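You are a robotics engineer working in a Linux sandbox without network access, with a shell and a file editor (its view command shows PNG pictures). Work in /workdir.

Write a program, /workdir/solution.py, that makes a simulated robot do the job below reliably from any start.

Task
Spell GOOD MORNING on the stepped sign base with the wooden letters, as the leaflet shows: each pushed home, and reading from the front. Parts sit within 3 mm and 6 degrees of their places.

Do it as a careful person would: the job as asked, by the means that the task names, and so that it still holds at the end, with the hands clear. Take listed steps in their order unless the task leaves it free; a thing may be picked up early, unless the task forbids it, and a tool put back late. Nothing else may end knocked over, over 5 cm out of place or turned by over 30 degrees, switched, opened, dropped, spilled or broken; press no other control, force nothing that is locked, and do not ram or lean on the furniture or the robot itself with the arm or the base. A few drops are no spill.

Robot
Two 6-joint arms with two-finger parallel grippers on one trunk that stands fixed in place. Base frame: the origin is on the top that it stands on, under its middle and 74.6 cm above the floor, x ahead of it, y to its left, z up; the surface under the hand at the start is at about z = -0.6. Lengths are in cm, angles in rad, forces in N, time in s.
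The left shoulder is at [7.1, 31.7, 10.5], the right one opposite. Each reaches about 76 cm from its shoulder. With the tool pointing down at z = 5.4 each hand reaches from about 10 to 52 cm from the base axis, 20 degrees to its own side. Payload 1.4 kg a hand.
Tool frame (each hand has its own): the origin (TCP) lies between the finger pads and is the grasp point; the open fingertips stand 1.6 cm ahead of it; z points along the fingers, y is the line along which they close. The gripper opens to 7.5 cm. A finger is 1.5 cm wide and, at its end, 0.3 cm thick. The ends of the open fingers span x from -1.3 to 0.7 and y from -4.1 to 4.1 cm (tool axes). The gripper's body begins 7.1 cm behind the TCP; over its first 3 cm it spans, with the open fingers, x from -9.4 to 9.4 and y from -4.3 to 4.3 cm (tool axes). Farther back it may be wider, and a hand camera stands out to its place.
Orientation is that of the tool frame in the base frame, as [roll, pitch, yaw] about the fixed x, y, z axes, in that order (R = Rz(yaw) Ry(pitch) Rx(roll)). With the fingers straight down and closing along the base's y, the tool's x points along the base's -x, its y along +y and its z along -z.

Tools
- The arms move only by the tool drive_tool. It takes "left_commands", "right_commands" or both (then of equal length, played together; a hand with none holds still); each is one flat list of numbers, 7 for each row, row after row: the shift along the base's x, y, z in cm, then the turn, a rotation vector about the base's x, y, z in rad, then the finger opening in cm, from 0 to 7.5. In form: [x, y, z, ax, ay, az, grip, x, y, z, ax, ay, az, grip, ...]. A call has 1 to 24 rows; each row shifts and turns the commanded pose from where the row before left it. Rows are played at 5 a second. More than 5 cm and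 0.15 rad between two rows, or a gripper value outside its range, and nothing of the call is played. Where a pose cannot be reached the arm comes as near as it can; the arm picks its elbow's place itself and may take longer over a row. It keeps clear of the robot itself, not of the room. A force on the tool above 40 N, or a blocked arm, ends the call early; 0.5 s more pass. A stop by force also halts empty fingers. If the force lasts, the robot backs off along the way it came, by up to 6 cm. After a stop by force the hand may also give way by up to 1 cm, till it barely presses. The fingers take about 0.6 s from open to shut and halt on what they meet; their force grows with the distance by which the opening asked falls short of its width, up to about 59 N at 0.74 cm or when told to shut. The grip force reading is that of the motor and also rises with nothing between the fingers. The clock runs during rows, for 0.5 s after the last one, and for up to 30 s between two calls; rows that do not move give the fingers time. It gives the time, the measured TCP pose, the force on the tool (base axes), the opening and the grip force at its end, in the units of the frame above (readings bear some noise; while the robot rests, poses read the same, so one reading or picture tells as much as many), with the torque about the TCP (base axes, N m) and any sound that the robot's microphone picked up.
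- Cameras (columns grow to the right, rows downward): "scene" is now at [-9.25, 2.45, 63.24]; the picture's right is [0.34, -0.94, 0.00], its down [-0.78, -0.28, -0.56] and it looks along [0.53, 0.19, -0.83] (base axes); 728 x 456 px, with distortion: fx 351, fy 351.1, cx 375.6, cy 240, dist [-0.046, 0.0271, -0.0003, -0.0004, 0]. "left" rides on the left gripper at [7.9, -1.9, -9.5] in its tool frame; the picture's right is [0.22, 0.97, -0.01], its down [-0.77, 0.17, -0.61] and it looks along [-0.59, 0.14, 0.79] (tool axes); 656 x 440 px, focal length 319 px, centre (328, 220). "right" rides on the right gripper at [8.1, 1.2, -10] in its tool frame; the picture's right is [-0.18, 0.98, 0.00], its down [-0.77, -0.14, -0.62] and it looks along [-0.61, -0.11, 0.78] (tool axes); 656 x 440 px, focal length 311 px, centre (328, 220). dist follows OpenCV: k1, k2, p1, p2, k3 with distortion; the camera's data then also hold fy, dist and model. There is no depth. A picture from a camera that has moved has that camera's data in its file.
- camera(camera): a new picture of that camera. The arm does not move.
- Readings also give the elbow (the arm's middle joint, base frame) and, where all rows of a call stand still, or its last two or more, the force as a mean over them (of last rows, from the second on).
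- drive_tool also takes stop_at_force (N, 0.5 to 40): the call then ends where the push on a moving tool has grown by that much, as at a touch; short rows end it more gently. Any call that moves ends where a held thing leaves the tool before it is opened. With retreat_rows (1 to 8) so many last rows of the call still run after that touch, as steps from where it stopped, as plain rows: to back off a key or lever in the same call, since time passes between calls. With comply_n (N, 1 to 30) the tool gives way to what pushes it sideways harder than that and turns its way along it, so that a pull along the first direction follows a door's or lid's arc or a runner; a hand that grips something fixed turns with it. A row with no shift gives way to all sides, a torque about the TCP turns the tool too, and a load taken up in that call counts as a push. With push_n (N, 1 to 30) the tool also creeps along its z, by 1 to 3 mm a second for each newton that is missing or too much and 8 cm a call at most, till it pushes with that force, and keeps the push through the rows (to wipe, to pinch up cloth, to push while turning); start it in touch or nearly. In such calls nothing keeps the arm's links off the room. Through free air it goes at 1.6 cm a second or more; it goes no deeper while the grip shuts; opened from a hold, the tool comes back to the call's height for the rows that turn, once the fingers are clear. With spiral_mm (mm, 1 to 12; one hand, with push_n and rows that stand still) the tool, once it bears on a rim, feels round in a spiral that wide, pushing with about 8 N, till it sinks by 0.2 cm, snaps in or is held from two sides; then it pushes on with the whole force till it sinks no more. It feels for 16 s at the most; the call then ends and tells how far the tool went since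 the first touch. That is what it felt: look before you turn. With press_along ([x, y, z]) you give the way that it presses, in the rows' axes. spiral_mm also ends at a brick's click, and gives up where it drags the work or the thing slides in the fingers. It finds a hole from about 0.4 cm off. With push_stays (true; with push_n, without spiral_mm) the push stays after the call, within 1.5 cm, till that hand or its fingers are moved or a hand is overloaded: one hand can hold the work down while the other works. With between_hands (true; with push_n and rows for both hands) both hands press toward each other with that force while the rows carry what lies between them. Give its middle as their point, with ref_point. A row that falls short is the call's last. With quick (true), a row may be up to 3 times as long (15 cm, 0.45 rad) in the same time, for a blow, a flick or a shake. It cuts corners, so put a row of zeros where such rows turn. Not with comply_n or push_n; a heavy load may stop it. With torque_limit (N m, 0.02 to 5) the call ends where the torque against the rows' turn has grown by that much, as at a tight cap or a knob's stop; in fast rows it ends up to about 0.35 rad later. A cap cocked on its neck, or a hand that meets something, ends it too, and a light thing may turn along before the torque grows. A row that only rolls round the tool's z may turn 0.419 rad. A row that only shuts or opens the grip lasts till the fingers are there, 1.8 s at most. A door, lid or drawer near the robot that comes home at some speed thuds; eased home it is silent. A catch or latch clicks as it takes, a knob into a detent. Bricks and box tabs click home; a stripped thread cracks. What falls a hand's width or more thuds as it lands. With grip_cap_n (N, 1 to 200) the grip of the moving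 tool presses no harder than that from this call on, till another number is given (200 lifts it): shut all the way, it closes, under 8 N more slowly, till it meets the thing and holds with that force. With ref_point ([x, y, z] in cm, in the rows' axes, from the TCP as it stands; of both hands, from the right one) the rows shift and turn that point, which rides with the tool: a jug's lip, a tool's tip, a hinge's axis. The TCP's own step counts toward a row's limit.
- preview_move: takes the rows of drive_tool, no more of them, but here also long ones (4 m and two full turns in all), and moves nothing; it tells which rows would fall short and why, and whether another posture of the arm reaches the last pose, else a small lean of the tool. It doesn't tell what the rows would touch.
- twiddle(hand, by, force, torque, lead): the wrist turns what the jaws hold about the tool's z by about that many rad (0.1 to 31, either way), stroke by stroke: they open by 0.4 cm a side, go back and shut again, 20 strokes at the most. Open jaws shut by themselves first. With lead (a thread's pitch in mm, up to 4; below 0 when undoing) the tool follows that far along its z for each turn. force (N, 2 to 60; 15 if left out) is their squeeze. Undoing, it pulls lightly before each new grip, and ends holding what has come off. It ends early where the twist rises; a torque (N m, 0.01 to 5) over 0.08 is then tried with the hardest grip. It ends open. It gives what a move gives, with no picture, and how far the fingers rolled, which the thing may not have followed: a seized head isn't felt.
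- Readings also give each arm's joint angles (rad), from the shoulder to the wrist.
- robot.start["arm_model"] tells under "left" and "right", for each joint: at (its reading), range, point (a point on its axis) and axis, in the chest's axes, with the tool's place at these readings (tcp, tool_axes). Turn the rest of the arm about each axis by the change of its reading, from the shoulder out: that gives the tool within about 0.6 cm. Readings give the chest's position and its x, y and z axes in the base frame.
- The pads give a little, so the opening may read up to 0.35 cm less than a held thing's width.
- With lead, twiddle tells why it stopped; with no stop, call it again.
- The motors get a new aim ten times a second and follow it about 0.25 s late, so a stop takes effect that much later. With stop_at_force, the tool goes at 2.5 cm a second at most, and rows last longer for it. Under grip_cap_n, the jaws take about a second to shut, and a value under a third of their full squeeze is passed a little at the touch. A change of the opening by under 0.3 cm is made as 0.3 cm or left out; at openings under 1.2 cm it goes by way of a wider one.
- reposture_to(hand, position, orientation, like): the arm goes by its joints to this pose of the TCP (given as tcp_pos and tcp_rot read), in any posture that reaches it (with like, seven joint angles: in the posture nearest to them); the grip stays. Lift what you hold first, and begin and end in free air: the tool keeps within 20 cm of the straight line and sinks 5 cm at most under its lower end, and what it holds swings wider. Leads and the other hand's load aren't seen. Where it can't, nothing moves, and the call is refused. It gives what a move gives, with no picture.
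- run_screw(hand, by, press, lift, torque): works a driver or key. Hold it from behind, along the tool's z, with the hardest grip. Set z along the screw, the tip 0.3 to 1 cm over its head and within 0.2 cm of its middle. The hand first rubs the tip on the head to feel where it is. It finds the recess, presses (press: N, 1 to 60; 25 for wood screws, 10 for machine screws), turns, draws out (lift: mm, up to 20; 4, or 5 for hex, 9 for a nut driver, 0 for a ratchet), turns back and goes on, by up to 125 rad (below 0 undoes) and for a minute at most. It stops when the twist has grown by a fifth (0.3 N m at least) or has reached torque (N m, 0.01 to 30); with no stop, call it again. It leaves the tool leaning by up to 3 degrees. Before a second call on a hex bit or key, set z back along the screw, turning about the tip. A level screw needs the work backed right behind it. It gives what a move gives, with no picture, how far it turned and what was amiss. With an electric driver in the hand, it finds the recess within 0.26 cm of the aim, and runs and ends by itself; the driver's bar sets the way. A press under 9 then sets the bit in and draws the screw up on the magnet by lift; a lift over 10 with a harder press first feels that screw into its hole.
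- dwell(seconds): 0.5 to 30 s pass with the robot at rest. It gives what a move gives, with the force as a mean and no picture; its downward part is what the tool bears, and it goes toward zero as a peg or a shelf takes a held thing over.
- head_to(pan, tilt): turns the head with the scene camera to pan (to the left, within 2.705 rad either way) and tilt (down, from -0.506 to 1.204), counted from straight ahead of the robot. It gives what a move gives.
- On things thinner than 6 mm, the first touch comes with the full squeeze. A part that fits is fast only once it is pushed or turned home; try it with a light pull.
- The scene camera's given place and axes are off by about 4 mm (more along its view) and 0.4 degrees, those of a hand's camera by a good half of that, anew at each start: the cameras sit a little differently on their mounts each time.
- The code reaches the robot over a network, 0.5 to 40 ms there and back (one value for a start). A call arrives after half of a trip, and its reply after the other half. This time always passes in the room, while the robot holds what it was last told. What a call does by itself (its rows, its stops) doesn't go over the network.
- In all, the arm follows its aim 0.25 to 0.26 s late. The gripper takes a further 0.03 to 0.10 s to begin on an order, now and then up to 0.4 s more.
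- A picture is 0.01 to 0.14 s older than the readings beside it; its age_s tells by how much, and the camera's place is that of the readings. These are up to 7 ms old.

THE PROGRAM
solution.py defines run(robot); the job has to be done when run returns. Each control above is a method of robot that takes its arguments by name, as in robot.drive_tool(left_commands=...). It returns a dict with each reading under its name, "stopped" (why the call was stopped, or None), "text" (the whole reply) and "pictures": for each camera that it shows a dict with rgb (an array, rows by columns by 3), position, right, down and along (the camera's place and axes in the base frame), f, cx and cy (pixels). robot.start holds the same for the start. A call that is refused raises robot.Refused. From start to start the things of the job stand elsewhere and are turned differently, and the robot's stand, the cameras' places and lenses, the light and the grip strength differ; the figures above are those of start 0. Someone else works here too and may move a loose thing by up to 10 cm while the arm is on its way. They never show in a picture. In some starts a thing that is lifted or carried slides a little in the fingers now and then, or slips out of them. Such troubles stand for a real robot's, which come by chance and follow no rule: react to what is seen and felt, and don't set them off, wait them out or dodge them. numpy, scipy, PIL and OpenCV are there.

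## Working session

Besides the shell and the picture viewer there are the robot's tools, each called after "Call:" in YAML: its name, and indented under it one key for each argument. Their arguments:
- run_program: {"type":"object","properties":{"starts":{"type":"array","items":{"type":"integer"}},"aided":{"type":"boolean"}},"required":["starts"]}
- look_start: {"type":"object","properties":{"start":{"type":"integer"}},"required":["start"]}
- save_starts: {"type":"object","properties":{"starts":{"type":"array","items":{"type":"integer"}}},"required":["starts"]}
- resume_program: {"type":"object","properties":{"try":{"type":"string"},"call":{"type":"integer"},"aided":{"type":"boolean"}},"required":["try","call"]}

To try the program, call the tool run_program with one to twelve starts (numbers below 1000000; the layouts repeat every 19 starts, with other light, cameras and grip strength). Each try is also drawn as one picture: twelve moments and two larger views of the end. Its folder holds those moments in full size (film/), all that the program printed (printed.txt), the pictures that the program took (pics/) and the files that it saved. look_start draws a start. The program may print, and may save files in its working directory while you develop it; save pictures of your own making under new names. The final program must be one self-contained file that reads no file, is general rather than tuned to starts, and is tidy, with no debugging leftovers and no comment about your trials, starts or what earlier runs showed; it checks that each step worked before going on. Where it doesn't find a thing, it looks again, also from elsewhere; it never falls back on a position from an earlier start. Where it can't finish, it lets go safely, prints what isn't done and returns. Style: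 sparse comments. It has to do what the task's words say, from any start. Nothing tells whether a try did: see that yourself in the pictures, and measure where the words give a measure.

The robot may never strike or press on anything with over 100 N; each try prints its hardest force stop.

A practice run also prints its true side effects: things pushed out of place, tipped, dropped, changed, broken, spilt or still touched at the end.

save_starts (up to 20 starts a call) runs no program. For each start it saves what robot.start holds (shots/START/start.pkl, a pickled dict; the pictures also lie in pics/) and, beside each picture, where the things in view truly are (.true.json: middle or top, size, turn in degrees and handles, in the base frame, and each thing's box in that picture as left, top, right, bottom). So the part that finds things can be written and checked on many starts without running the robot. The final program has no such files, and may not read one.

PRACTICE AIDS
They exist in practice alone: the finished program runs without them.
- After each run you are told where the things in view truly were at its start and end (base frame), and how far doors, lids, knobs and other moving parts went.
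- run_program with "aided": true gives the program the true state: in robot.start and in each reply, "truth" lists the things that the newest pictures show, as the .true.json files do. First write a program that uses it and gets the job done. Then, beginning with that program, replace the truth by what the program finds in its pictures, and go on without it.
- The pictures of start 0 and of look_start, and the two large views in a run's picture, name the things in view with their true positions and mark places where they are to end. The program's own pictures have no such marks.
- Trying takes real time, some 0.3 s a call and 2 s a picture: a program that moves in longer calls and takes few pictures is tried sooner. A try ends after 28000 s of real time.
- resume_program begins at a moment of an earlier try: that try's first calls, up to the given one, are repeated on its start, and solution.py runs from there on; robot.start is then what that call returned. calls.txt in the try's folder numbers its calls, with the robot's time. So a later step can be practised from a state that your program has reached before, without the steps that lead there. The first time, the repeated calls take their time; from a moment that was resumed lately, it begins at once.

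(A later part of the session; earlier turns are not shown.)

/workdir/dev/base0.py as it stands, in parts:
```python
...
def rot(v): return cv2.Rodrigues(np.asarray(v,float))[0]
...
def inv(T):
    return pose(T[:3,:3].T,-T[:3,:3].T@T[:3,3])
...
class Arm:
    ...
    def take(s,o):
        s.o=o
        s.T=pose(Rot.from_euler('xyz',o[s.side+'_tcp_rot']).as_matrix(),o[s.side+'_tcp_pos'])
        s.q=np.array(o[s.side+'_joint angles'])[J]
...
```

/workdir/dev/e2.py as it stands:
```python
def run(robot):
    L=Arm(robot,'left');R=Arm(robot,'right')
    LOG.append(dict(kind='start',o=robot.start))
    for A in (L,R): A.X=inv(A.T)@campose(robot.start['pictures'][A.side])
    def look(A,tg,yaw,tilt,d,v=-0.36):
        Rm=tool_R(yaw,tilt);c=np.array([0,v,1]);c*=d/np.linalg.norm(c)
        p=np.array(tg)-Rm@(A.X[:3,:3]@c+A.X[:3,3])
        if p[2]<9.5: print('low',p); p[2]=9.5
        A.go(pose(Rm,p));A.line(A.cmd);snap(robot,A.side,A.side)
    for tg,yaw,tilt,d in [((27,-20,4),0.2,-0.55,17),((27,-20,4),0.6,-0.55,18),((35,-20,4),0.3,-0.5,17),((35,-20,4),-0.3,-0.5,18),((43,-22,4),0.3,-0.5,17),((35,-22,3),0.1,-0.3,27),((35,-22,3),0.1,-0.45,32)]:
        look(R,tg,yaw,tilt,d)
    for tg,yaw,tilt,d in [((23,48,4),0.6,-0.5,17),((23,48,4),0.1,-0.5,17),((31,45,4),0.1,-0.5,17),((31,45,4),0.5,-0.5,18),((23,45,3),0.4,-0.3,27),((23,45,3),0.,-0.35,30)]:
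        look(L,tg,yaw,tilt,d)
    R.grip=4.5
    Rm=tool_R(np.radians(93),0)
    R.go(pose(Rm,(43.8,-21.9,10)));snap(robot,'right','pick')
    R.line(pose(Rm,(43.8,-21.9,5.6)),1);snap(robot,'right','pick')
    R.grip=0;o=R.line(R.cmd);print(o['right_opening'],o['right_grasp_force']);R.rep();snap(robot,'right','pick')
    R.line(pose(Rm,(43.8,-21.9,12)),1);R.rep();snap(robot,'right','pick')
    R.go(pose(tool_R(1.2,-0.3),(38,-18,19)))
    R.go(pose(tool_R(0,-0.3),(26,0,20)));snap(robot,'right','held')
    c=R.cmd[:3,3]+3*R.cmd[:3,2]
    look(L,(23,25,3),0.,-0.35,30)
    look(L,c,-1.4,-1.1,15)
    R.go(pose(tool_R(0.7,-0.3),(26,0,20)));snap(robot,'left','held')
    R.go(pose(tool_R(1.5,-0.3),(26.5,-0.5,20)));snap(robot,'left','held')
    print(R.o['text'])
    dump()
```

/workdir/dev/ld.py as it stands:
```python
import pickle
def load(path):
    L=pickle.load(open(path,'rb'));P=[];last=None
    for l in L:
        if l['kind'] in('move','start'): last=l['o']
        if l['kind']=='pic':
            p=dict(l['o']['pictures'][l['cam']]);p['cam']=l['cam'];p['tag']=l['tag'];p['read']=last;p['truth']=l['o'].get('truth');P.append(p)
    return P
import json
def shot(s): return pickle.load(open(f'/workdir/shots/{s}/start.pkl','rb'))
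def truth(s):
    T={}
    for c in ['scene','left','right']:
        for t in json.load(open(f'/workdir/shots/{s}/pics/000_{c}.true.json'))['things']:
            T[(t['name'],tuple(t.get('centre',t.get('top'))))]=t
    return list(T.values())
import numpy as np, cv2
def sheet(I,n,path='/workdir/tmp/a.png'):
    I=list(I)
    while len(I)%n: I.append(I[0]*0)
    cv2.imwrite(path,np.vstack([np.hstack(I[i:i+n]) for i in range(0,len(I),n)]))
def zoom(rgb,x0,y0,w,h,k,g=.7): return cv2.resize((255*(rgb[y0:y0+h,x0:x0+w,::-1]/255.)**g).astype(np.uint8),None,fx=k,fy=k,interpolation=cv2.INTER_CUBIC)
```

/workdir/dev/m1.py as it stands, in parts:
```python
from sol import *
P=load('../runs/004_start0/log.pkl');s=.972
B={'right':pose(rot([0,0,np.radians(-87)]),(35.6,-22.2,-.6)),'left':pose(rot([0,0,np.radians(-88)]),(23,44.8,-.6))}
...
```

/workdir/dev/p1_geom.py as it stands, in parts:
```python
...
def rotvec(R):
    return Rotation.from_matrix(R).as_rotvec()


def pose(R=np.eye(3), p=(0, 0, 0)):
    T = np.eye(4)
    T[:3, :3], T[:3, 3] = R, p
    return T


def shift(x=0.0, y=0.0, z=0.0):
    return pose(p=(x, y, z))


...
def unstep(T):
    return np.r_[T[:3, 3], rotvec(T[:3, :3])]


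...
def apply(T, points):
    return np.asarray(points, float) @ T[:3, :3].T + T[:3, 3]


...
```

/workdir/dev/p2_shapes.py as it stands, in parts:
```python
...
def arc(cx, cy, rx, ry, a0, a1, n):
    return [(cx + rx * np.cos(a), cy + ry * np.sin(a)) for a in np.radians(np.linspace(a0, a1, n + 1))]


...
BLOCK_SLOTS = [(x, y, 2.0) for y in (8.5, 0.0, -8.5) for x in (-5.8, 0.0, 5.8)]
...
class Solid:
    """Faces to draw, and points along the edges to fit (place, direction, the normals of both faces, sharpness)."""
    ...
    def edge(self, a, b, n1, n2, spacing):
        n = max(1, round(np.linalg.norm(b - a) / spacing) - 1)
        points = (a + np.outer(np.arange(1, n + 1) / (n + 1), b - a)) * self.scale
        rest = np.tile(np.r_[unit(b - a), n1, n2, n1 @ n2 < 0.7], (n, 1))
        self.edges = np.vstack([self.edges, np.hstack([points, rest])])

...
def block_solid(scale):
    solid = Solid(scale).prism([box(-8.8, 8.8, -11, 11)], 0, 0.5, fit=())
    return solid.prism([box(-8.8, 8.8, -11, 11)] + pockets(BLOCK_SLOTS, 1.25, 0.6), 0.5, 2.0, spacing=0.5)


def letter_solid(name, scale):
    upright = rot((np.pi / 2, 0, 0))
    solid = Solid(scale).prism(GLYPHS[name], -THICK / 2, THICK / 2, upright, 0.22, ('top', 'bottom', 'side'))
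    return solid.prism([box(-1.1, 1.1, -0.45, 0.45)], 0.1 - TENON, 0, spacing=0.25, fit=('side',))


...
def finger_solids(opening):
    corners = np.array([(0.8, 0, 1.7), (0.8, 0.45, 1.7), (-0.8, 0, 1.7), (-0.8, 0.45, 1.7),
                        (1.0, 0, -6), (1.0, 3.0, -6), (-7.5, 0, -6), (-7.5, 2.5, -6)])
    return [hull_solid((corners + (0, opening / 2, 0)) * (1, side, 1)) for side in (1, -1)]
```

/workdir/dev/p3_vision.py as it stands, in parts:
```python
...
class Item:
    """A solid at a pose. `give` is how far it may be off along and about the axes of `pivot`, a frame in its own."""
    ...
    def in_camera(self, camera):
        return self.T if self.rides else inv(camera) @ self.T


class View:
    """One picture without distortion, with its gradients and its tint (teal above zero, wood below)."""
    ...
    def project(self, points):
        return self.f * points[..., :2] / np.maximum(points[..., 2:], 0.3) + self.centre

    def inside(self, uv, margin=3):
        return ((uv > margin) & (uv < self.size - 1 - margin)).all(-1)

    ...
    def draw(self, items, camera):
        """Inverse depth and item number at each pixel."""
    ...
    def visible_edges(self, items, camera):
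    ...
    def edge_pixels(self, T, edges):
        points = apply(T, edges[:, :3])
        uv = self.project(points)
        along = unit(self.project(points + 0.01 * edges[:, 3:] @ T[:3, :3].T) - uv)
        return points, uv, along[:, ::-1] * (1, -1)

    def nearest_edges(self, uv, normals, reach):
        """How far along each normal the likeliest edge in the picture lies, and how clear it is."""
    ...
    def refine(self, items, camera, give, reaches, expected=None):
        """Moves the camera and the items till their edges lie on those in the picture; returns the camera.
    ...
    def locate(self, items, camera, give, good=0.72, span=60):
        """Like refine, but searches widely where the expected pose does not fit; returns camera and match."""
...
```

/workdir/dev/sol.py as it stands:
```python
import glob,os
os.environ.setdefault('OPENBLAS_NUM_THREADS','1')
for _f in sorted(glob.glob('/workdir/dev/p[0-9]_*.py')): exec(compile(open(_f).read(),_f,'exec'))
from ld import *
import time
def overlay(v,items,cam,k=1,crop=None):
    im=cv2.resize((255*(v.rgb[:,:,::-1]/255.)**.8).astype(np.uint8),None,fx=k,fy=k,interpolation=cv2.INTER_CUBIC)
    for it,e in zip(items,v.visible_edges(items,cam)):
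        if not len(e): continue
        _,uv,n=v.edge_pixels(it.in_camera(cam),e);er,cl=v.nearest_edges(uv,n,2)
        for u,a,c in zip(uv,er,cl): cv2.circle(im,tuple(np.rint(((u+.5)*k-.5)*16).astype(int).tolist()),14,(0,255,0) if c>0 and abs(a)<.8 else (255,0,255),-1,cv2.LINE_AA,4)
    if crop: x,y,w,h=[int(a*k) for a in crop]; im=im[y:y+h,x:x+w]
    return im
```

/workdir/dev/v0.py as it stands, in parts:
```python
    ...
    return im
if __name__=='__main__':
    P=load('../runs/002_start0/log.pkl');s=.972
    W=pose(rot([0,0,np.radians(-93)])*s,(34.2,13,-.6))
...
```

View /workdir/tmp/a.png

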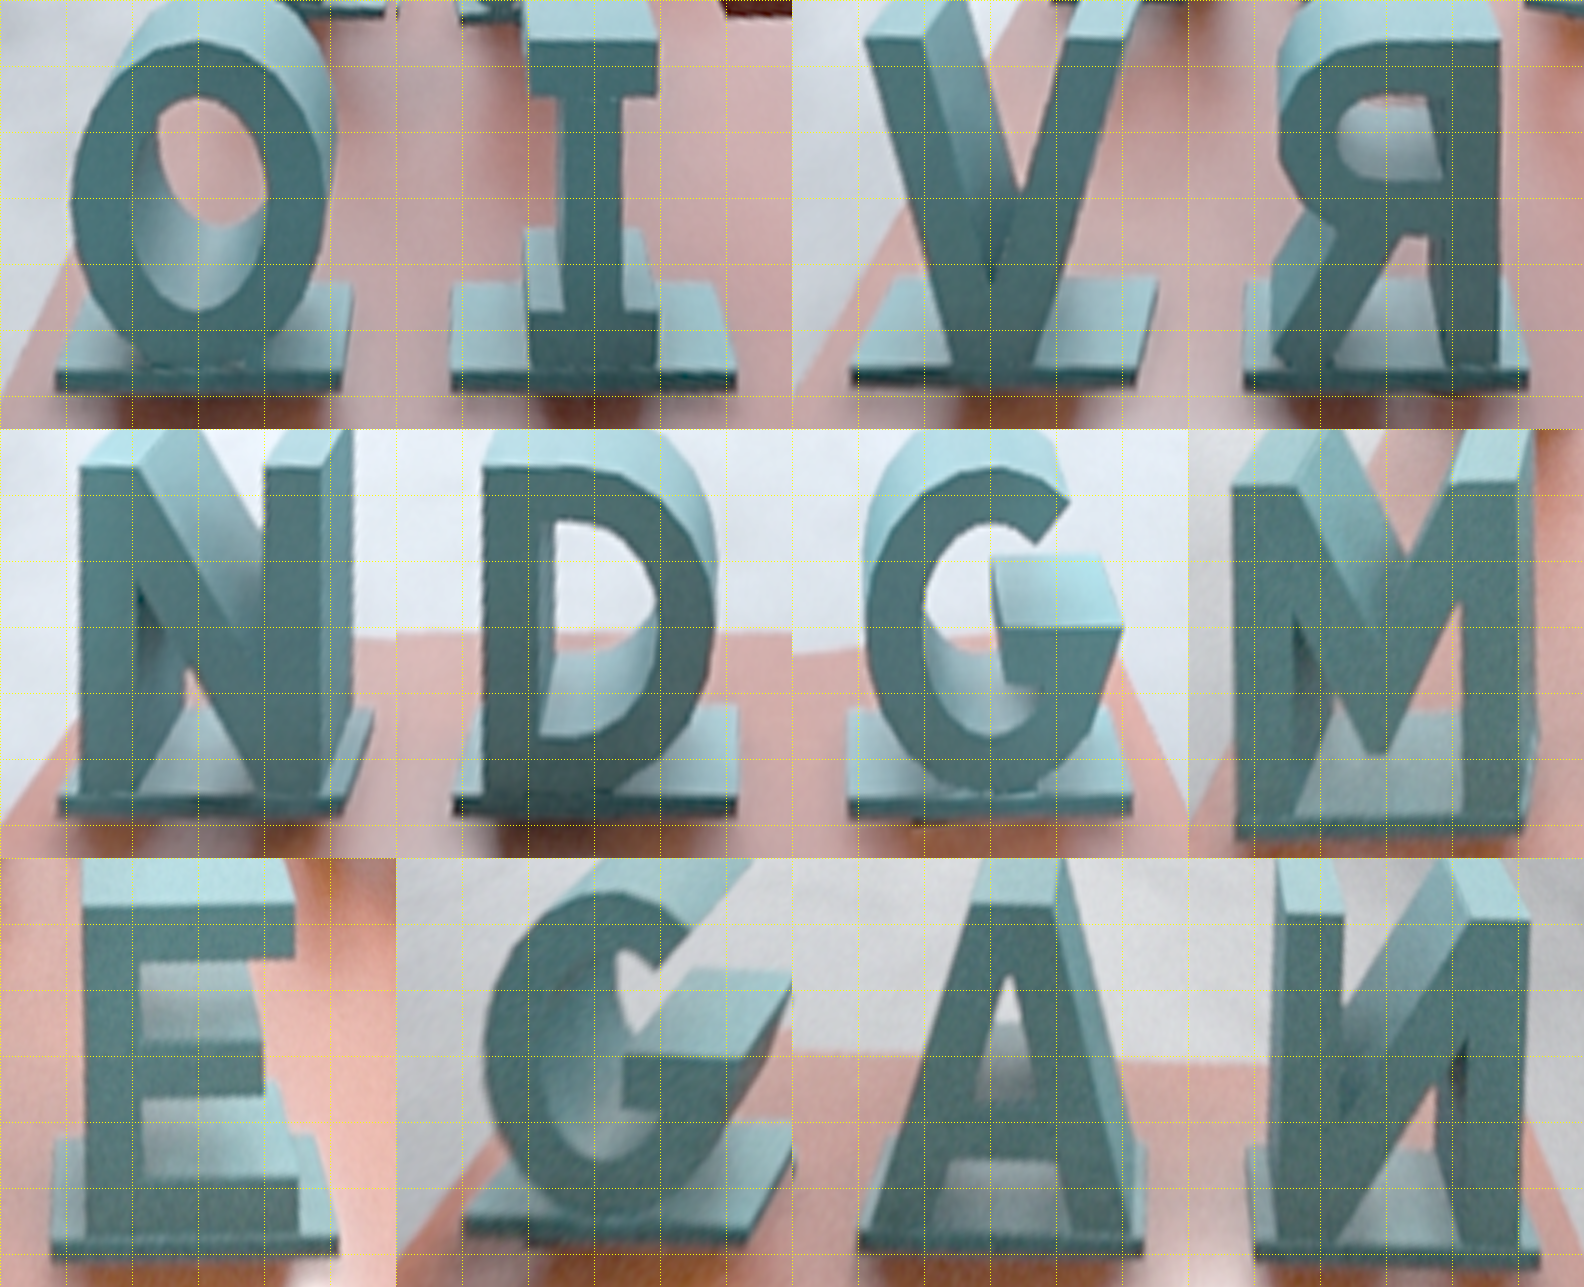

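```bash
cd /workdir/dev; python3 - <<'EOF'
s=open('p2_shapes.py').read()
s=s.replace('#GLYPHS','''FOOT = [(-2.2, 0.4), (-2.2, 0.05), (2.2, 0.05), (2.2, 0.4)]
GLYPHS = {
    'A': [FOOT + [(1.95, 0.4), (0.6, 5.4), (-0.6, 5.4), (-1.95, 0.4)],
          [(-1.08, 0.4), (-0.78, 1.5), (0.78, 1.5), (1.08, 0.4)], [(-0.54, 2.35), (0, 4.3), (0.54, 2.35)]],
    'D': [FOOT + arc(-0.4, 2.9, 2.17, 2.5, -90, 90, 10) + [(-1.77, 5.4), (-1.77, 0.4)],
          arc(-0.4, 2.9, 1.32, 1.65, 90, -90, 10) + [(-0.92, 1.25), (-0.92, 4.55)]],
    'E': [FOOT + [(1.6, 0.4), (1.6, 1.25), (-0.75, 1.25), (-0.75, 2.47), (1.1, 2.47), (1.1, 3.33), (-0.75, 3.33),
                  (-0.75, 4.55), (1.6, 4.55), (1.6, 5.4), (-1.6, 5.4), (-1.6, 0.4)]],
    'G': [FOOT + arc(0, 2.9, 1.95, 2.5, -86, -20, 4) + [(1.95, 2.95), (0.15, 2.95), (0.15, 2.1)]
          + arc(0, 2.9, 1.1, 1.65, 331, 52, 15) + arc(0, 2.9, 1.95, 2.5, 52, 266, 11)],
    'I': [FOOT + [(0.98, 0.4), (0.98, 1.25), (0.43, 1.25), (0.43, 4.55), (0.98, 4.55), (0.98, 5.4),
                  (-0.98, 5.4), (-0.98, 4.55), (-0.43, 4.55), (-0.43, 1.25), (-0.98, 1.25), (-0.98, 0.4)]],
    'M': [FOOT[1:3] + [(2.2, 5.4), (1.25, 5.4), (0, 3.0), (-1.25, 5.4), (-2.2, 5.4)],
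          [(-1.35, 0.4), (-1.35, 3.7), (-0.15, 1.4), (0.15, 1.4), (1.35, 3.7), (1.35, 0.4)]],
    'N': [FOOT + [(1.82, 0.4), (1.82, 5.4), (0.97, 5.4), (0.97, 2.2), (-0.97, 5.4), (-1.82, 5.4), (-1.82, 0.4)],
          [(-0.97, 0.4), (-0.97, 3.6), (0.97, 0.4)]],
    'O': [FOOT + [(0.1, 0.4)] + arc(0, 2.9, 1.95, 2.5, -72, 252, 18) + [(-0.1, 0.4)],
          arc(0, 2.9, 1.1, 1.65, 270, -72, 19)],
    'R': [FOOT + [(1.35, 0.4), (1.75, 0.65)] + arc(0.2, 3.93, 1.47, 1.47, -67.5, 90, 7) + [(-1.72, 5.4), (-1.72, 0.4)],
          arc(0.2, 3.93, 0.62, 0.62, 90, -90, 6) + [(-0.87, 3.31), (-0.87, 4.55)],
          [(-0.87, 0.4), (-0.87, 2.45), (-0.2, 2.45), (0.92, 0.4)]],
    'V': [FOOT + [(0.6, 0.4), (1.95, 5.4), (1.08, 5.4), (0, 1.6), (-1.08, 5.4), (-1.95, 5.4), (-0.6, 0.4)]],
}
SYMMETRIC = 'AIMOV\'''')
open('p2_shapes.py','w').write(s)
EOF
cat > m2.py <<'EOF'
from sol import *
def glyph_fit(obs,s,names,iters=4,show=True):
    # obs: list of (view, items, cam) ; items with .name
    G={k:[np.array(r,float) for r in v] for k,v in GLYPHS.items()};G0={k:np.vstack(v) for k,v in G.items()}
    for it in range(iters):
        S={k:letter_solid(k,s) for k in GLYPHS}
        A={k:[np.eye(2*len(G0[k]))/.1**2,(G0[k]-np.vstack(G[k])).ravel()/.1**2] for k in G}
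        M={k:[] for k in G}
        for o in obs:
            v,items,cam=o
            for i in items:
                if hasattr(i,'name'): i.solid=S[i.name]
            o[2]=cam=v.refine(items,cam,np.diag([.5,.5,.5,.04,.04,.04]),(3,2,2,1.5))
            for i,e in zip(items,v.visible_edges(items,cam)):
                if not hasattr(i,'name') or len(e)<20 or i.match<.45: continue
                M[i.name].append(i.match)
                T=i.in_camera(cam);pts,uv,n=v.edge_pixels(T,e);er,cl=v.nearest_edges(uv,n,2.5)
                sl=(np.c_[n,-(n*pts[:,:2]).sum(1)/pts[:,2]]*v.f/pts[:,2:])@T[:3,:3]*s
                a=np.vstack(G[i.name]);nx=np.concatenate([np.roll(np.arange(len(r)),-1)+sum(map(len,G[i.name][:k])) for k,r in enumerate(G[i.name])]);b=a[nx]
                p=e[:,[0,2]]/s;t=np.clip(((p[:,None]-a)*(b-a)).sum(2)/((b-a)**2).sum(1),0,1);d=np.linalg.norm(a+t[...,None]*(b-a)-p[:,None],axis=2);k=d.argmin(1);r=np.arange(len(p));t=t[r,k]
                Jm=np.zeros((len(p),len(a),2));Jm[r,k]+=(1-t)[:,None]*sl[:,[0,2]];Jm[r,nx[k]]+=t[:,None]*sl[:,[0,2]];Jm=Jm.reshape(len(p),-1)
                w=cl/(1+(er/.7)**2)/.8**2;A[i.name][0]+=Jm.T@(Jm*w[:,None]);A[i.name][1]+=Jm.T@(w*er)
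        for k in G:
            d=np.linalg.solve(*A[k]).reshape(-1,2);G[k]=np.split(np.vstack(G[k])+d,np.cumsum([len(r) for r in G[k]])[:-1]);GLYPHS[k]=G[k]
        print({k:round(float(np.mean(m)),2) for k,m in M.items() if m})
    for k in names: print(k,' | '.join(' '.join('%.2f,%.2f'%tuple(p) for p in r) for r in G[k]))
    return G
if __name__=='__main__':
    P=load('../runs/004_start0/log.pkl')[:15]+load('../runs/002_start0/log.pkl')[:7];s=.972
    B={'right':pose(rot([0,0,np.radians(-87)]),(35.6,-22.2,-.6)),'left':pose(rot([0,0,np.radians(-88)]),(23,44.8,-.6))}
    C={'left':'GAnME.O.O','right':'NDGVr.OI.'}
    sol=block_solid(s);out=[];S={k:letter_solid(k,s) for k in GLYPHS};obs=[]
    give=np.diag([.5,.5,.5,.04,.04,.04])
    for p in P:
        v=View(p);c=p['cam'];W=B[c];it=[Item(sol,W)];t=time.time()
        for sl,ch in zip(BLOCK_SLOTS,C[c]):
            if ch!='.':
                it.append(Item(S[ch.upper()],W@shift(*np.array(sl)*s)@(FLIP if ch.islower() else np.eye(4)),[.08,.08,.01,.005,.005,.06]));it[-1].name=ch.upper()
        tool=pose(Rotation.from_euler('xyz',p['read'][c+'_tcp_rot']).as_matrix(),p['read'][c+'_tcp_pos'])
        it+=[Item(f,inv(v.camera)@tool,rides=True) for f in finger_solids(p['read'][c+'_opening'])]
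        cam,m=v.locate(it,v.camera,give)
        print(round(m,2),np.degrees(rotvec(cam[:3,:3]@v.camera[:3,:3].T)).round(1),round(time.time()-t,1),end='; ')
        obs.append([v,it,cam])
    glyph_fit(obs,s,GLYPHS)
    out=[]
    for i in (0,8,13,14,20,21):
        im=overlay(*obs[i],k=1.5);lab=obs[i][0].draw(*obs[i][1:])[1]>=len(obs[i][1])-2
        cv2.drawContours(im,cv2.findContours(cv2.resize(lab.astype(np.uint8),None,fx=1.5,fy=1.5),0,1)[0],-1,(0,255,255),1);out.append(im[:480,100:900])
    sheet(out,2)
EOF
python3 m2.py
```

```text
0.79 [ 2.4  0.7 -0.4] 0.3; 0.79 [ 2.3  0.7 -0.3] 0.3; 0.8 [ 2.5  0.5 -0.4] 0.2; 0.82 [ 2.7  0.4 -0.9] 0.2; 0.83 [ 2.4  0.4 -0.5] 0.2; 0.82 [ 2.6  0.2 -1.1] 0.2; 0.82 [ 2.7  0.5 -0.7] 0.3; 0.81 [-2.1  0.6 -2.3] 0.3; 0.77 [-2.  -0.4 -2.4] 0.3; 0.81 [-1.7  0.8 -2.1] 0.2; 0.8 [-1.7  1.4 -2.2] 0.2; 0.78 [-2.4  0.1 -2.5] 0.3; 0.75 [-2.2 -0.9 -2.3] 0.2; 0.74 [ 1.6  0.3 -1.8] 0.3; 0.72 [ 1.9  0.4 -1.7] 0.2; 0.81 [ 2.  -0.4 -1.8] 0.2; 0.85 [ 2.6  0.1 -0.5] 0.2; 0.81 [2.6 0.6 0.1] 0.2; 0.81 [2.6 0.1 0.2] 0.2; 0.81 [ 2.4  0.1 -0. ] 0.2; 0.77 [ 1.8  0.1 -2. ] 0.2; 0.77 [ 1.9 -0.4 -1.4] 0.2; {'A': 0.8, 'D': 0.81, 'E': 0.84, 'G': 0.76, 'I': 0.83, 'M': 0.71, 'N': 0.77, 'O': 0.8, 'R': 0.8, 'V': 0.83}
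{'A': 0.82, 'D': 0.82, 'E': 0.88, 'G': 0.8, 'I': 0.86, 'M': 0.79, 'N': 0.79, 'O': 0.83, 'R': 0.82, 'V': 0.86}
{'A': 0.82, 'D': 0.83, 'E': 0.89, 'G': 0.81, 'I': 0.87, 'M': 0.81, 'N': 0.79, 'O': 0.84, 'R': 0.82, 'V': 0.86}
{'A': 0.82, 'D': 0.83, 'E': 0.89, 'G': 0.8, 'I': 0.86, 'M': 0.82, 'N': 0.79, 'O': 0.84, 'R': 0.82, 'V': 0.86}
A -2.17,0.32 -2.17,0.08 2.20,0.04 2.19,0.40 1.97,0.39 0.61,5.37 -0.61,5.39 -1.98,0.46 | -1.08,0.42 -0.78,1.52 0.81,1.50 1.05,0.40 | -0.53,2.35 0.01,4.43 0.54,2.33
D -2.22,0.40 -2.24,0.05 2.15,0.05 2.16,0.39 -0.36,0.35 0.27,0.52 0.87,0.89 1.38,1.43 1.67,2.12 1.79,2.94 1.67,3.71 1.42,4.34 0.91,4.93 0.28,5.29 -0.38,5.37 -1.79,5.39 -1.76,0.40 | -0.40,4.56 0.02,4.48 0.40,4.27 0.67,3.87 0.85,3.41 0.89,2.89 0.87,2.40 0.65,1.93 0.39,1.57 -0.01,1.36 -0.40,1.26 -0.90,1.32 -0.93,4.57
E -2.19,0.38 -2.16,0.04 2.18,0.02 2.21,0.36 1.59,0.37 1.61,1.27 -0.73,1.30 -0.74,2.48 1.09,2.49 1.11,3.32 -0.72,3.38 -0.75,4.52 1.59,4.53 1.63,5.40 -1.61,5.42 -1.62,0.39
G -2.20,0.41 -2.21,0.03 2.18,0.05 2.17,0.40 -0.00,0.34 0.67,0.63 1.12,0.89 1.51,1.40 1.74,2.07 2.02,2.93 0.18,2.94 0.21,2.08 0.88,2.09 0.66,1.73 0.40,1.44 0.10,1.30 -0.25,1.33 -0.56,1.53 -0.81,1.86 -0.97,2.30 -1.11,2.84 -1.03,3.37 -0.93,3.84 -0.65,4.22 -0.33,4.48 0.01,4.55 0.37,4.45 0.65,4.18 1.22,4.83 0.69,5.24 0.03,5.40 -0.66,5.28 -1.23,4.87 -1.70,4.19 -1.93,3.33 -1.92,2.52 -1.72,1.74 -1.30,1.04 -0.80,0.67 -0.07,0.34
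I -2.19,0.41 -2.18,0.05 2.12,0.04 2.20,0.38 0.98,0.39 1.00,1.29 0.45,1.30 0.43,4.54 0.98,4.49 0.99,5.41 -1.00,5.41 -0.96,4.50 -0.46,4.54 -0.44,1.29 -0.99,1.30 -0.98,0.38
M -2.13,0.03 2.16,0.03 2.18,5.37 1.19,5.42 0.00,2.99 -1.20,5.42 -2.13,5.39 | -1.28,0.38 -1.25,3.60 -0.18,1.33 0.19,1.35 1.32,3.67 1.29,0.39
N -2.20,0.34 -2.14,0.07 2.20,0.04 2.20,0.37 1.83,0.41 1.84,5.39 0.95,5.40 0.97,2.09 -0.95,5.42 -1.84,5.41 -1.83,0.50 | -0.96,0.41 -0.96,3.73 0.96,0.39
O -2.18,0.41 -2.17,0.05 2.16,0.03 2.21,0.39 0.12,0.37 0.60,0.52 1.14,0.90 1.58,1.44 1.85,2.14 1.94,2.91 1.86,3.67 1.58,4.38 1.17,4.94 0.60,5.28 0.01,5.41 -0.62,5.29 -1.17,4.90 -1.57,4.40 -1.86,3.68 -1.93,2.90 -1.84,2.14 -1.57,1.44 -1.14,0.89 -0.59,0.54 -0.09,0.31 | -0.00,1.29 -0.32,1.36 -0.61,1.60 -0.85,1.95 -0.99,2.40 -1.06,2.91 -1.00,3.40 -0.87,3.86 -0.60,4.20 -0.35,4.46 0.00,4.52 0.34,4.46 0.62,4.22 0.86,3.85 1.00,3.40 1.06,2.90 0.97,2.40 0.83,1.98 0.58,1.61 0.33,1.36
R -2.20,0.38 -2.13,0.03 2.22,0.06 2.19,0.43 1.38,0.35 1.76,0.63 0.73,2.51 1.25,2.89 1.61,3.42 1.68,3.95 1.60,4.41 1.27,4.98 0.74,5.27 0.21,5.42 -1.73,5.41 -1.71,0.39 | 0.19,4.58 0.50,4.45 0.73,4.23 0.77,3.93 0.70,3.63 0.50,3.42 0.19,3.29 -0.84,3.30 -0.90,4.55 | -0.88,0.41 -0.86,2.40 -0.23,2.42 0.93,0.41
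V -2.18,0.41 -2.16,0.09 2.20,0.04 2.18,0.37 0.59,0.40 1.99,5.41 1.08,5.41 0.00,1.46 -1.08,5.40 -1.98,5.44 -0.59,0.42
```

View /workdir/tmp/a.png

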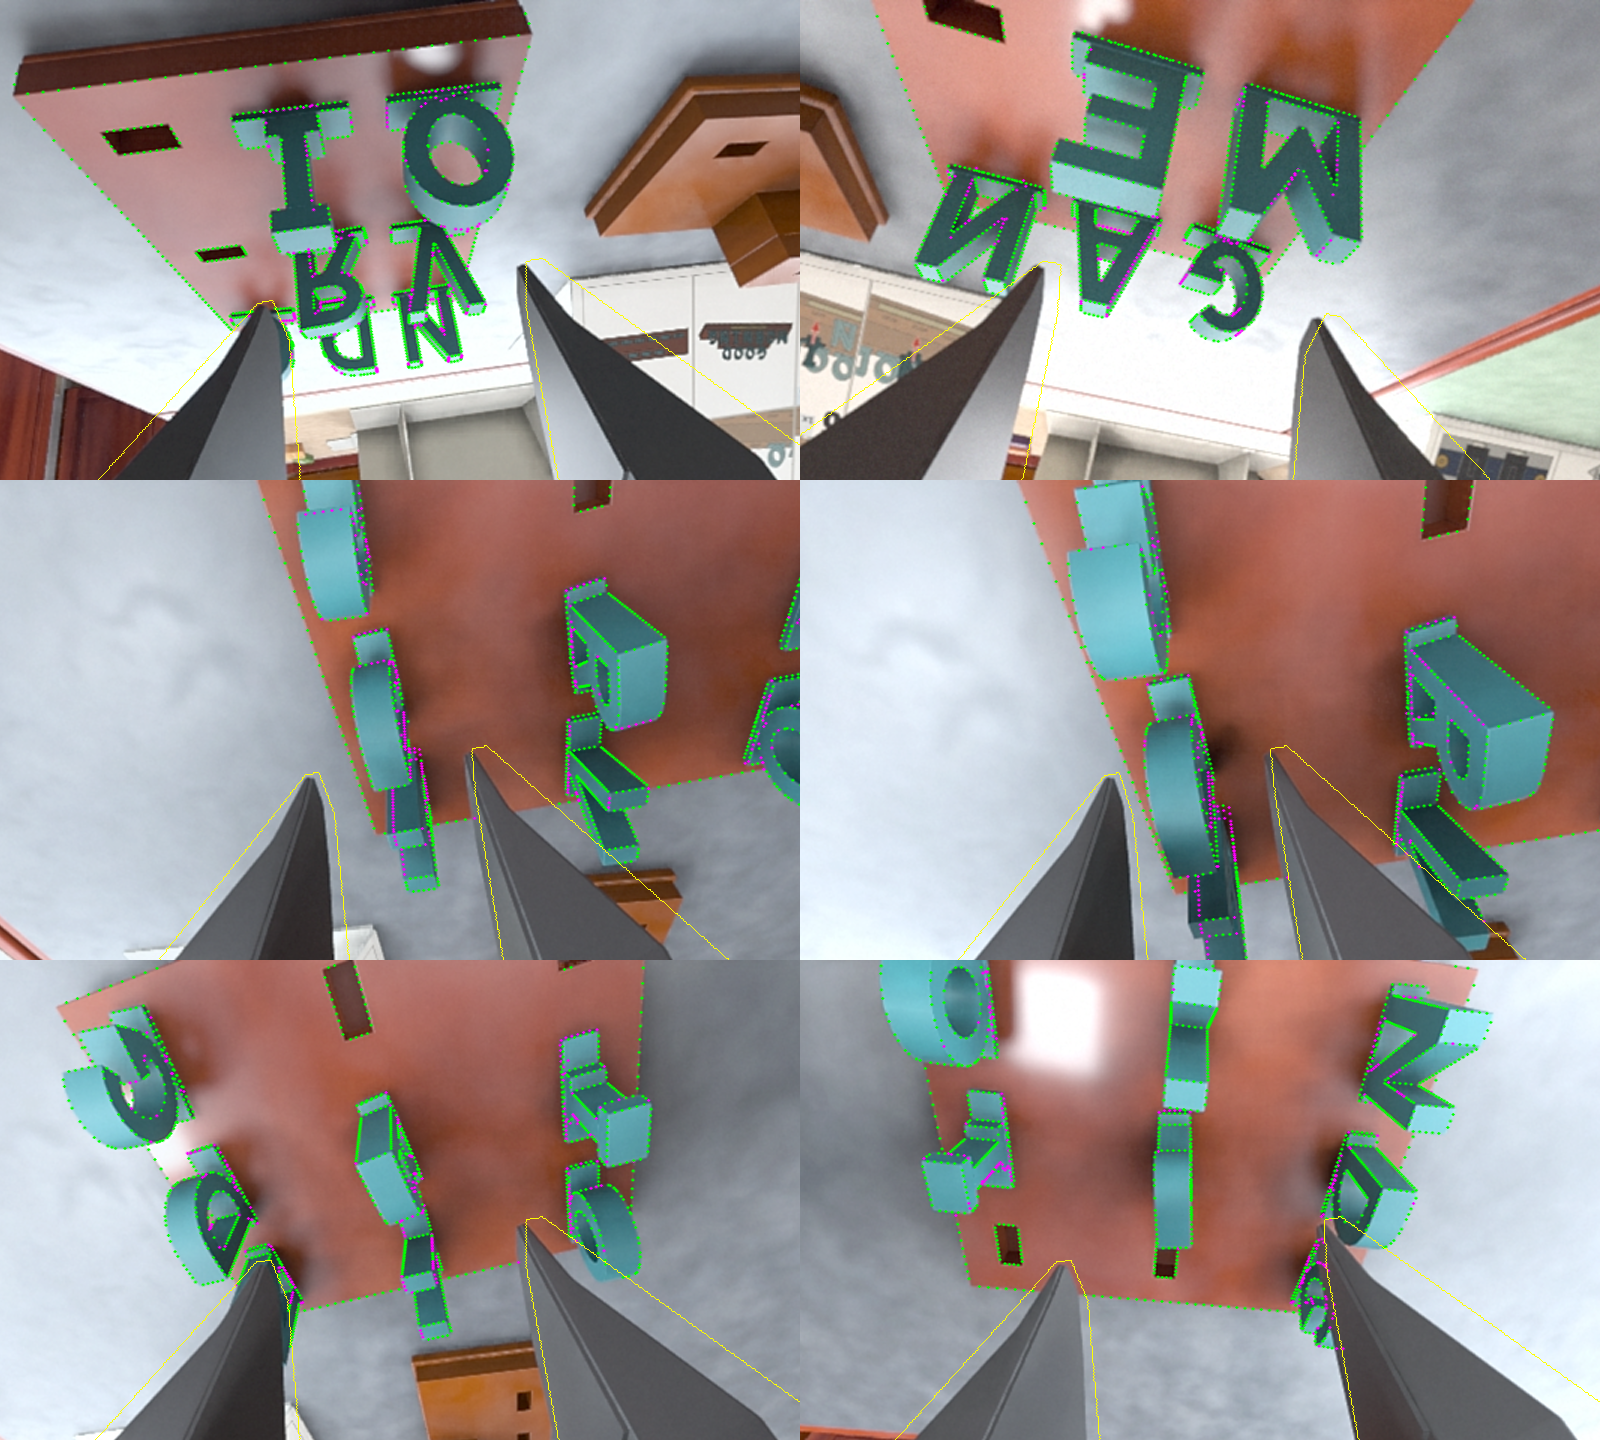

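```bash
cd /workdir/dev; python3 - <<'EOF'
s=open('p2_shapes.py').read()
a=s.index('FOOT = ');b=s.index('SYMMETRIC')
s=s[:a]+'''FOOT = [(-2.19, 0.4), (-2.19, 0.03), (2.19, 0.03), (2.19, 0.4)]
GLYPHS = {
    'A': [FOOT + [(1.98, 0.4), (0.6, 5.4), (-0.6, 5.4), (-1.98, 0.4)],
          [(-1.08, 0.4), (-0.79, 1.5), (0.79, 1.5), (1.08, 0.4)], [(-0.54, 2.35), (0, 4.4), (0.54, 2.35)]],
    'D': [FOOT + arc(-0.4, 2.9, 2.19, 2.5, -90, 90, 10) + [(-1.78, 5.4), (-1.78, 0.4)],
          arc(-0.4, 2.9, 1.31, 1.65, 90, -90, 10) + [(-0.92, 1.25), (-0.92, 4.55)]],
    'E': [FOOT + [(1.61, 0.4), (1.61, 1.27), (-0.74, 1.27), (-0.74, 2.47), (1.1, 2.47), (1.1, 3.33), (-0.74, 3.33),
                  (-0.74, 4.53), (1.61, 4.53), (1.61, 5.4), (-1.61, 5.4), (-1.61, 0.4)]],
    'G': [FOOT + [(0.1, 0.4), (0.65, 0.56), (1.12, 0.89), (1.51, 1.4), (2.02, 2.94), (0.19, 2.94), (0.19, 2.08)]
          + arc(0, 2.9, 1.07, 1.63, 330, 52, 14) + arc(0, 2.9, 1.95, 2.5, 51, 266, 11)],
    'I': [FOOT + [(0.99, 0.4), (0.99, 1.28), (0.44, 1.28), (0.44, 4.52), (0.99, 4.52), (0.99, 5.4),
                  (-0.99, 5.4), (-0.99, 4.52), (-0.44, 4.52), (-0.44, 1.28), (-0.99, 1.28), (-0.99, 0.4)]],
    'M': [[(-2.17, 0.03), (2.17, 0.03), (2.16, 5.4), (1.2, 5.4), (0, 3.0), (-1.2, 5.4), (-2.16, 5.4)],
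          [(-1.29, 0.4), (-1.29, 3.65), (-0.18, 1.34), (0.18, 1.34), (1.29, 3.65), (1.29, 0.4)]],
    'N': [FOOT + [(1.83, 0.4), (1.83, 5.4), (0.96, 5.4), (0.96, 2.08), (-0.96, 5.4), (-1.83, 5.4), (-1.83, 0.4)],
          [(-0.96, 0.4), (-0.96, 3.72), (0.96, 0.4)]],
    'O': [FOOT + [(0.1, 0.4)] + arc(0, 2.9, 1.95, 2.5, -72, 252, 18) + [(-0.1, 0.4)],
          arc(0, 2.9, 1.06, 1.63, 270, -72, 19)],
    'R': [FOOT + [(1.42, 0.4), (1.76, 0.63)] + arc(0.2, 3.92, 1.48, 1.48, -67.5, 90, 7) + [(-1.72, 5.4), (-1.72, 0.4)],
          arc(0.2, 3.92, 0.6, 0.62, 90, -90, 6) + [(-0.86, 3.3), (-0.86, 4.54)],
          [(-0.86, 0.4), (-0.86, 2.42), (-0.22, 2.42), (0.93, 0.4)]],
    'V': [FOOT + [(0.6, 0.4), (1.98, 5.4), (1.08, 5.4), (0, 1.45), (-1.08, 5.4), (-1.98, 5.4), (-0.6, 0.4)]],
}
'''+s[b:]
open('p2_shapes.py','w').write(s)
EOF
cat > m3.py <<'EOF'
from sol import *
acc={};k=80
for s in range(39):
    st=shot(s)
    for c in('left','right'):
        v=View(st['pictures'][c]);T=inv(v.camera)@pose(Rotation.from_euler('xyz',st[c+'_tcp_rot']).as_matrix(),st[c+'_tcp_pos'])
        acc.setdefault(c,[]).append(np.r_[inv(T)[:3,3],np.degrees(np.arccos(T[2,2])),v.f,v.project(T[:3,3])])
        for sg in(1,-1):
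            a,z=np.meshgrid(np.arange(-4*k,1*k)/k,2.5-np.arange(0,int(8*k))/k)
            for nm,X in(('in',np.dstack([a+.5,a*0+sg*3.75,z])),('fr',np.dstack([a*0+.5,sg*(3.75+a+3),z]))):
                acc.setdefault((nm,sg),[]).append(cv2.remap(np.hypot(v.gx,v.gy).mean(2).clip(0,15),v.project(apply(T,X)).astype(np.float32),None,1))
out=[]
for key in [('in',1),('in',-1),('fr',1),('fr',-1)]:
    im=np.dstack([np.mean(acc[key],0)*35]*3).clip(0,255).astype(np.uint8);im[k//2::k,::3]=(0,255,255);im[::3,(k//2 if key[0]=='in' else 0)::k]=(0,255,255);out.append(im)
for c in('left','right'): print(np.min(acc[c],0).round(1),np.max(acc[c],0).round(1))
st=shot(0)
for nm in('in','fr'):
  for c,sg in(('left',1),('right',-1)):
    v=View(st['pictures'][c]);T=inv(v.camera)@pose(Rotation.from_euler('xyz',st[c+'_tcp_rot']).as_matrix(),st[c+'_tcp_pos'])
    X=np.dstack([a+.5,a*0+sg*3.75,z]) if nm=='in' else np.dstack([a*0+.5,sg*(3.75+a+3),z])
    im=cv2.remap((255*(v.rgb[:,:,::-1]/255.)**.55).astype(np.uint8),v.project(apply(T,X)).astype(np.float32),None,2);im[k//2::k,::3]=(0,255,255);im[::3,(k//2 if nm=='in' else 0)::k]=(0,255,255);out.append(im)
sheet(out,4)
EOF
python3 m3.py
```

```text
[  7.4  -2.3  -9.9  36.3 293.2 291.8 181.7] [  8.7  -1.   -9.4  45.6 368.3 360.7 245.5]
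[  7.3   1.1  -9.9  36.2 299.3 295.1 185.4] [  8.6   2.4  -9.3  45.6 371.4 354.2 247.2]
```

View /workdir/tmp/a.png

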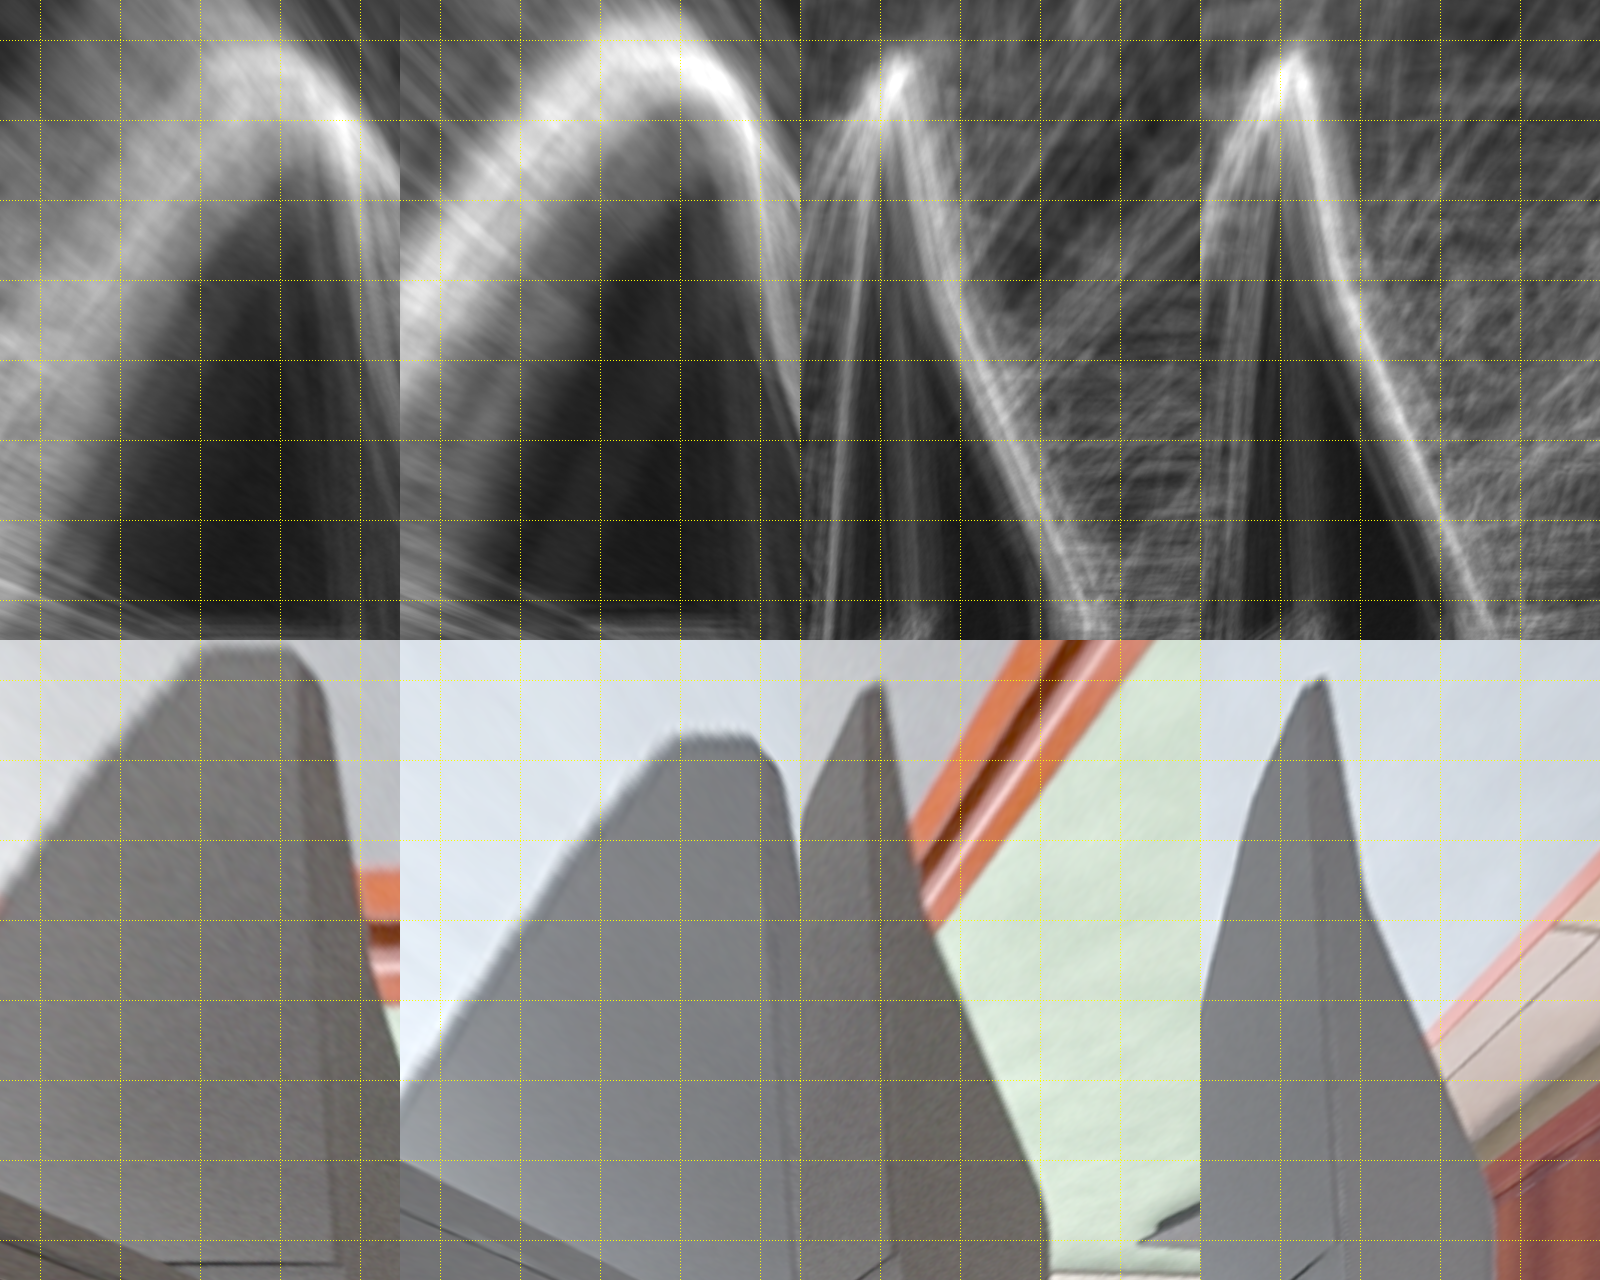

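```bash
cd /workdir/dev; cat > m4.py <<'EOF'
from sol import *
V=np.array([(0.85,0,-4.8),(0.45,0,1.6),(-0.6,0,1.6),(-1.75,0,0.2),(-3.9,0,-3.1),(0.45,.25,1.6),(.62,.62,-1.2),(.85,1.8,-4.8)])
E=[(0,1),(1,5),(5,6),(6,7),(2,3),(3,4)]
def solid(V):
    so=Solid();idx=[]
    for sg in(1,-1):
        W=(V+(0,3.75,0))*(1,sg,1)
        for a,b in E:
            n0=len(so.edges);so.edge(W[a],W[b],np.array([1.,0,0]),np.array([0,0,-1.]),.15);n=len(so.edges)-n0
            idx+=[(a,b,(i+1)/(n+1),sg) for i in range(n)]
    return so,np.array(idx)
O=[]
for s in range(39):
    st=shot(s)
    for c in('left','right'):
        v=View(st['pictures'][c]);T=pose(Rotation.from_euler('xyz',st[c+'_tcp_rot']).as_matrix(),st[c+'_tcp_pos']);O.append([v,T,v.camera])
give=np.diag([.2,.2,.3,.004,.004,.004]);V0=V.copy()
for it in range(8):
    so,idx=solid(V);w0=np.ones_like(V)/.1**2;w0[:5,1]=1e6;w0[[1,2,5],2]=1e6;w0[[0,4,7],2]=1e6
    H=np.diag(w0.ravel());g=(w0*(V0-V)).ravel();M=[];D=[]
    for o in O:
        v,T,cam=o;I=Item(so,T)
        cam=v.refine([I],v.camera,give,(16,12,10,8,6,4,3,2,2),v.camera);M.append(I.match);D.append(unstep(inv(inv(T)@v.camera)@inv(T)@cam))
        C=inv(cam)@T;pts,uv,n=v.edge_pixels(C,so.edges[:,:6]);er,cl=v.nearest_edges(uv,n,4 if it<3 else 2)
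        s0=(np.c_[n,-(n*pts[:,:2]).sum(1)/pts[:,2]]*v.f/pts[:,2:]);sl=s0@C[:3,:3];sl[:,1]*=idx[:,3]
        J=np.zeros((len(er),len(V),3));r=np.arange(len(er));J[r,idx[:,0].astype(int)]+=(1-idx[:,2:3])*sl;J[r,idx[:,1].astype(int)]+=idx[:,2:3]*sl;J=J.reshape(len(er),-1)
        w=cl/(1+er**2)*v.inside(uv);Jc=-np.c_[s0,np.cross(pts,s0)]@give
        Hc=np.linalg.inv(Jc.T@(Jc*w[:,None])+np.eye(6));B=J.T@(Jc*w[:,None]);gc=Jc.T@(w*er)-np.linalg.solve(give,D[-1])
        H+=J.T@(J*w[:,None])-B@Hc@B.T;g+=J.T@(w*er)-B@Hc@gc
    V=V+np.linalg.solve(H,g).reshape(-1,3)
    print(np.mean(M).round(2),np.min(M).round(2),np.mean(D,0).round(2),np.std(D,0).round(3))
print(V.round(2))
EOF
python3 m4.py
```

```text
0.71 0.42 [-0.03  0.17 -0.07  0.    0.    0.  ] [0.162 0.147 0.268 0.002 0.002 0.008]
0.79 0.33 [-0.04  0.05  0.02  0.    0.   -0.  ] [0.181 0.145 0.268 0.003 0.005 0.008]
0.81 0.34 [-0.04  0.05  0.03  0.    0.   -0.  ] [0.198 0.144 0.268 0.003 0.007 0.008]
0.82 0.34 [-0.04  0.05  0.03  0.    0.   -0.  ] [0.203 0.145 0.266 0.003 0.008 0.009]
0.82 0.34 [-0.04  0.05  0.03  0.    0.   -0.  ] [0.205 0.145 0.269 0.003 0.008 0.009]
0.82 0.34 [-0.04  0.05  0.03  0.    0.   -0.  ] [0.205 0.145 0.269 0.003 0.008 0.009]
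0.82 0.35 [-0.04  0.05  0.03  0.    0.   -0.  ] [0.206 0.145 0.269 0.003 0.008 0.009]
0.82 0.34 [-0.04  0.05  0.03  0.    0.   -0.  ] [0.206 0.145 0.269 0.003 0.008 0.009]
[[ 1.03  0.   -4.8 ]
 [ 0.4  -0.    1.6 ]
 [-0.61 -0.    1.6 ]
 [-1.81 -0.    0.23]
 [-4.02  0.   -3.1 ]
 [ 0.54  0.23  1.6 ]
 [ 0.77  0.59 -1.43]
 [ 1.05  1.71 -4.8 ]]
```

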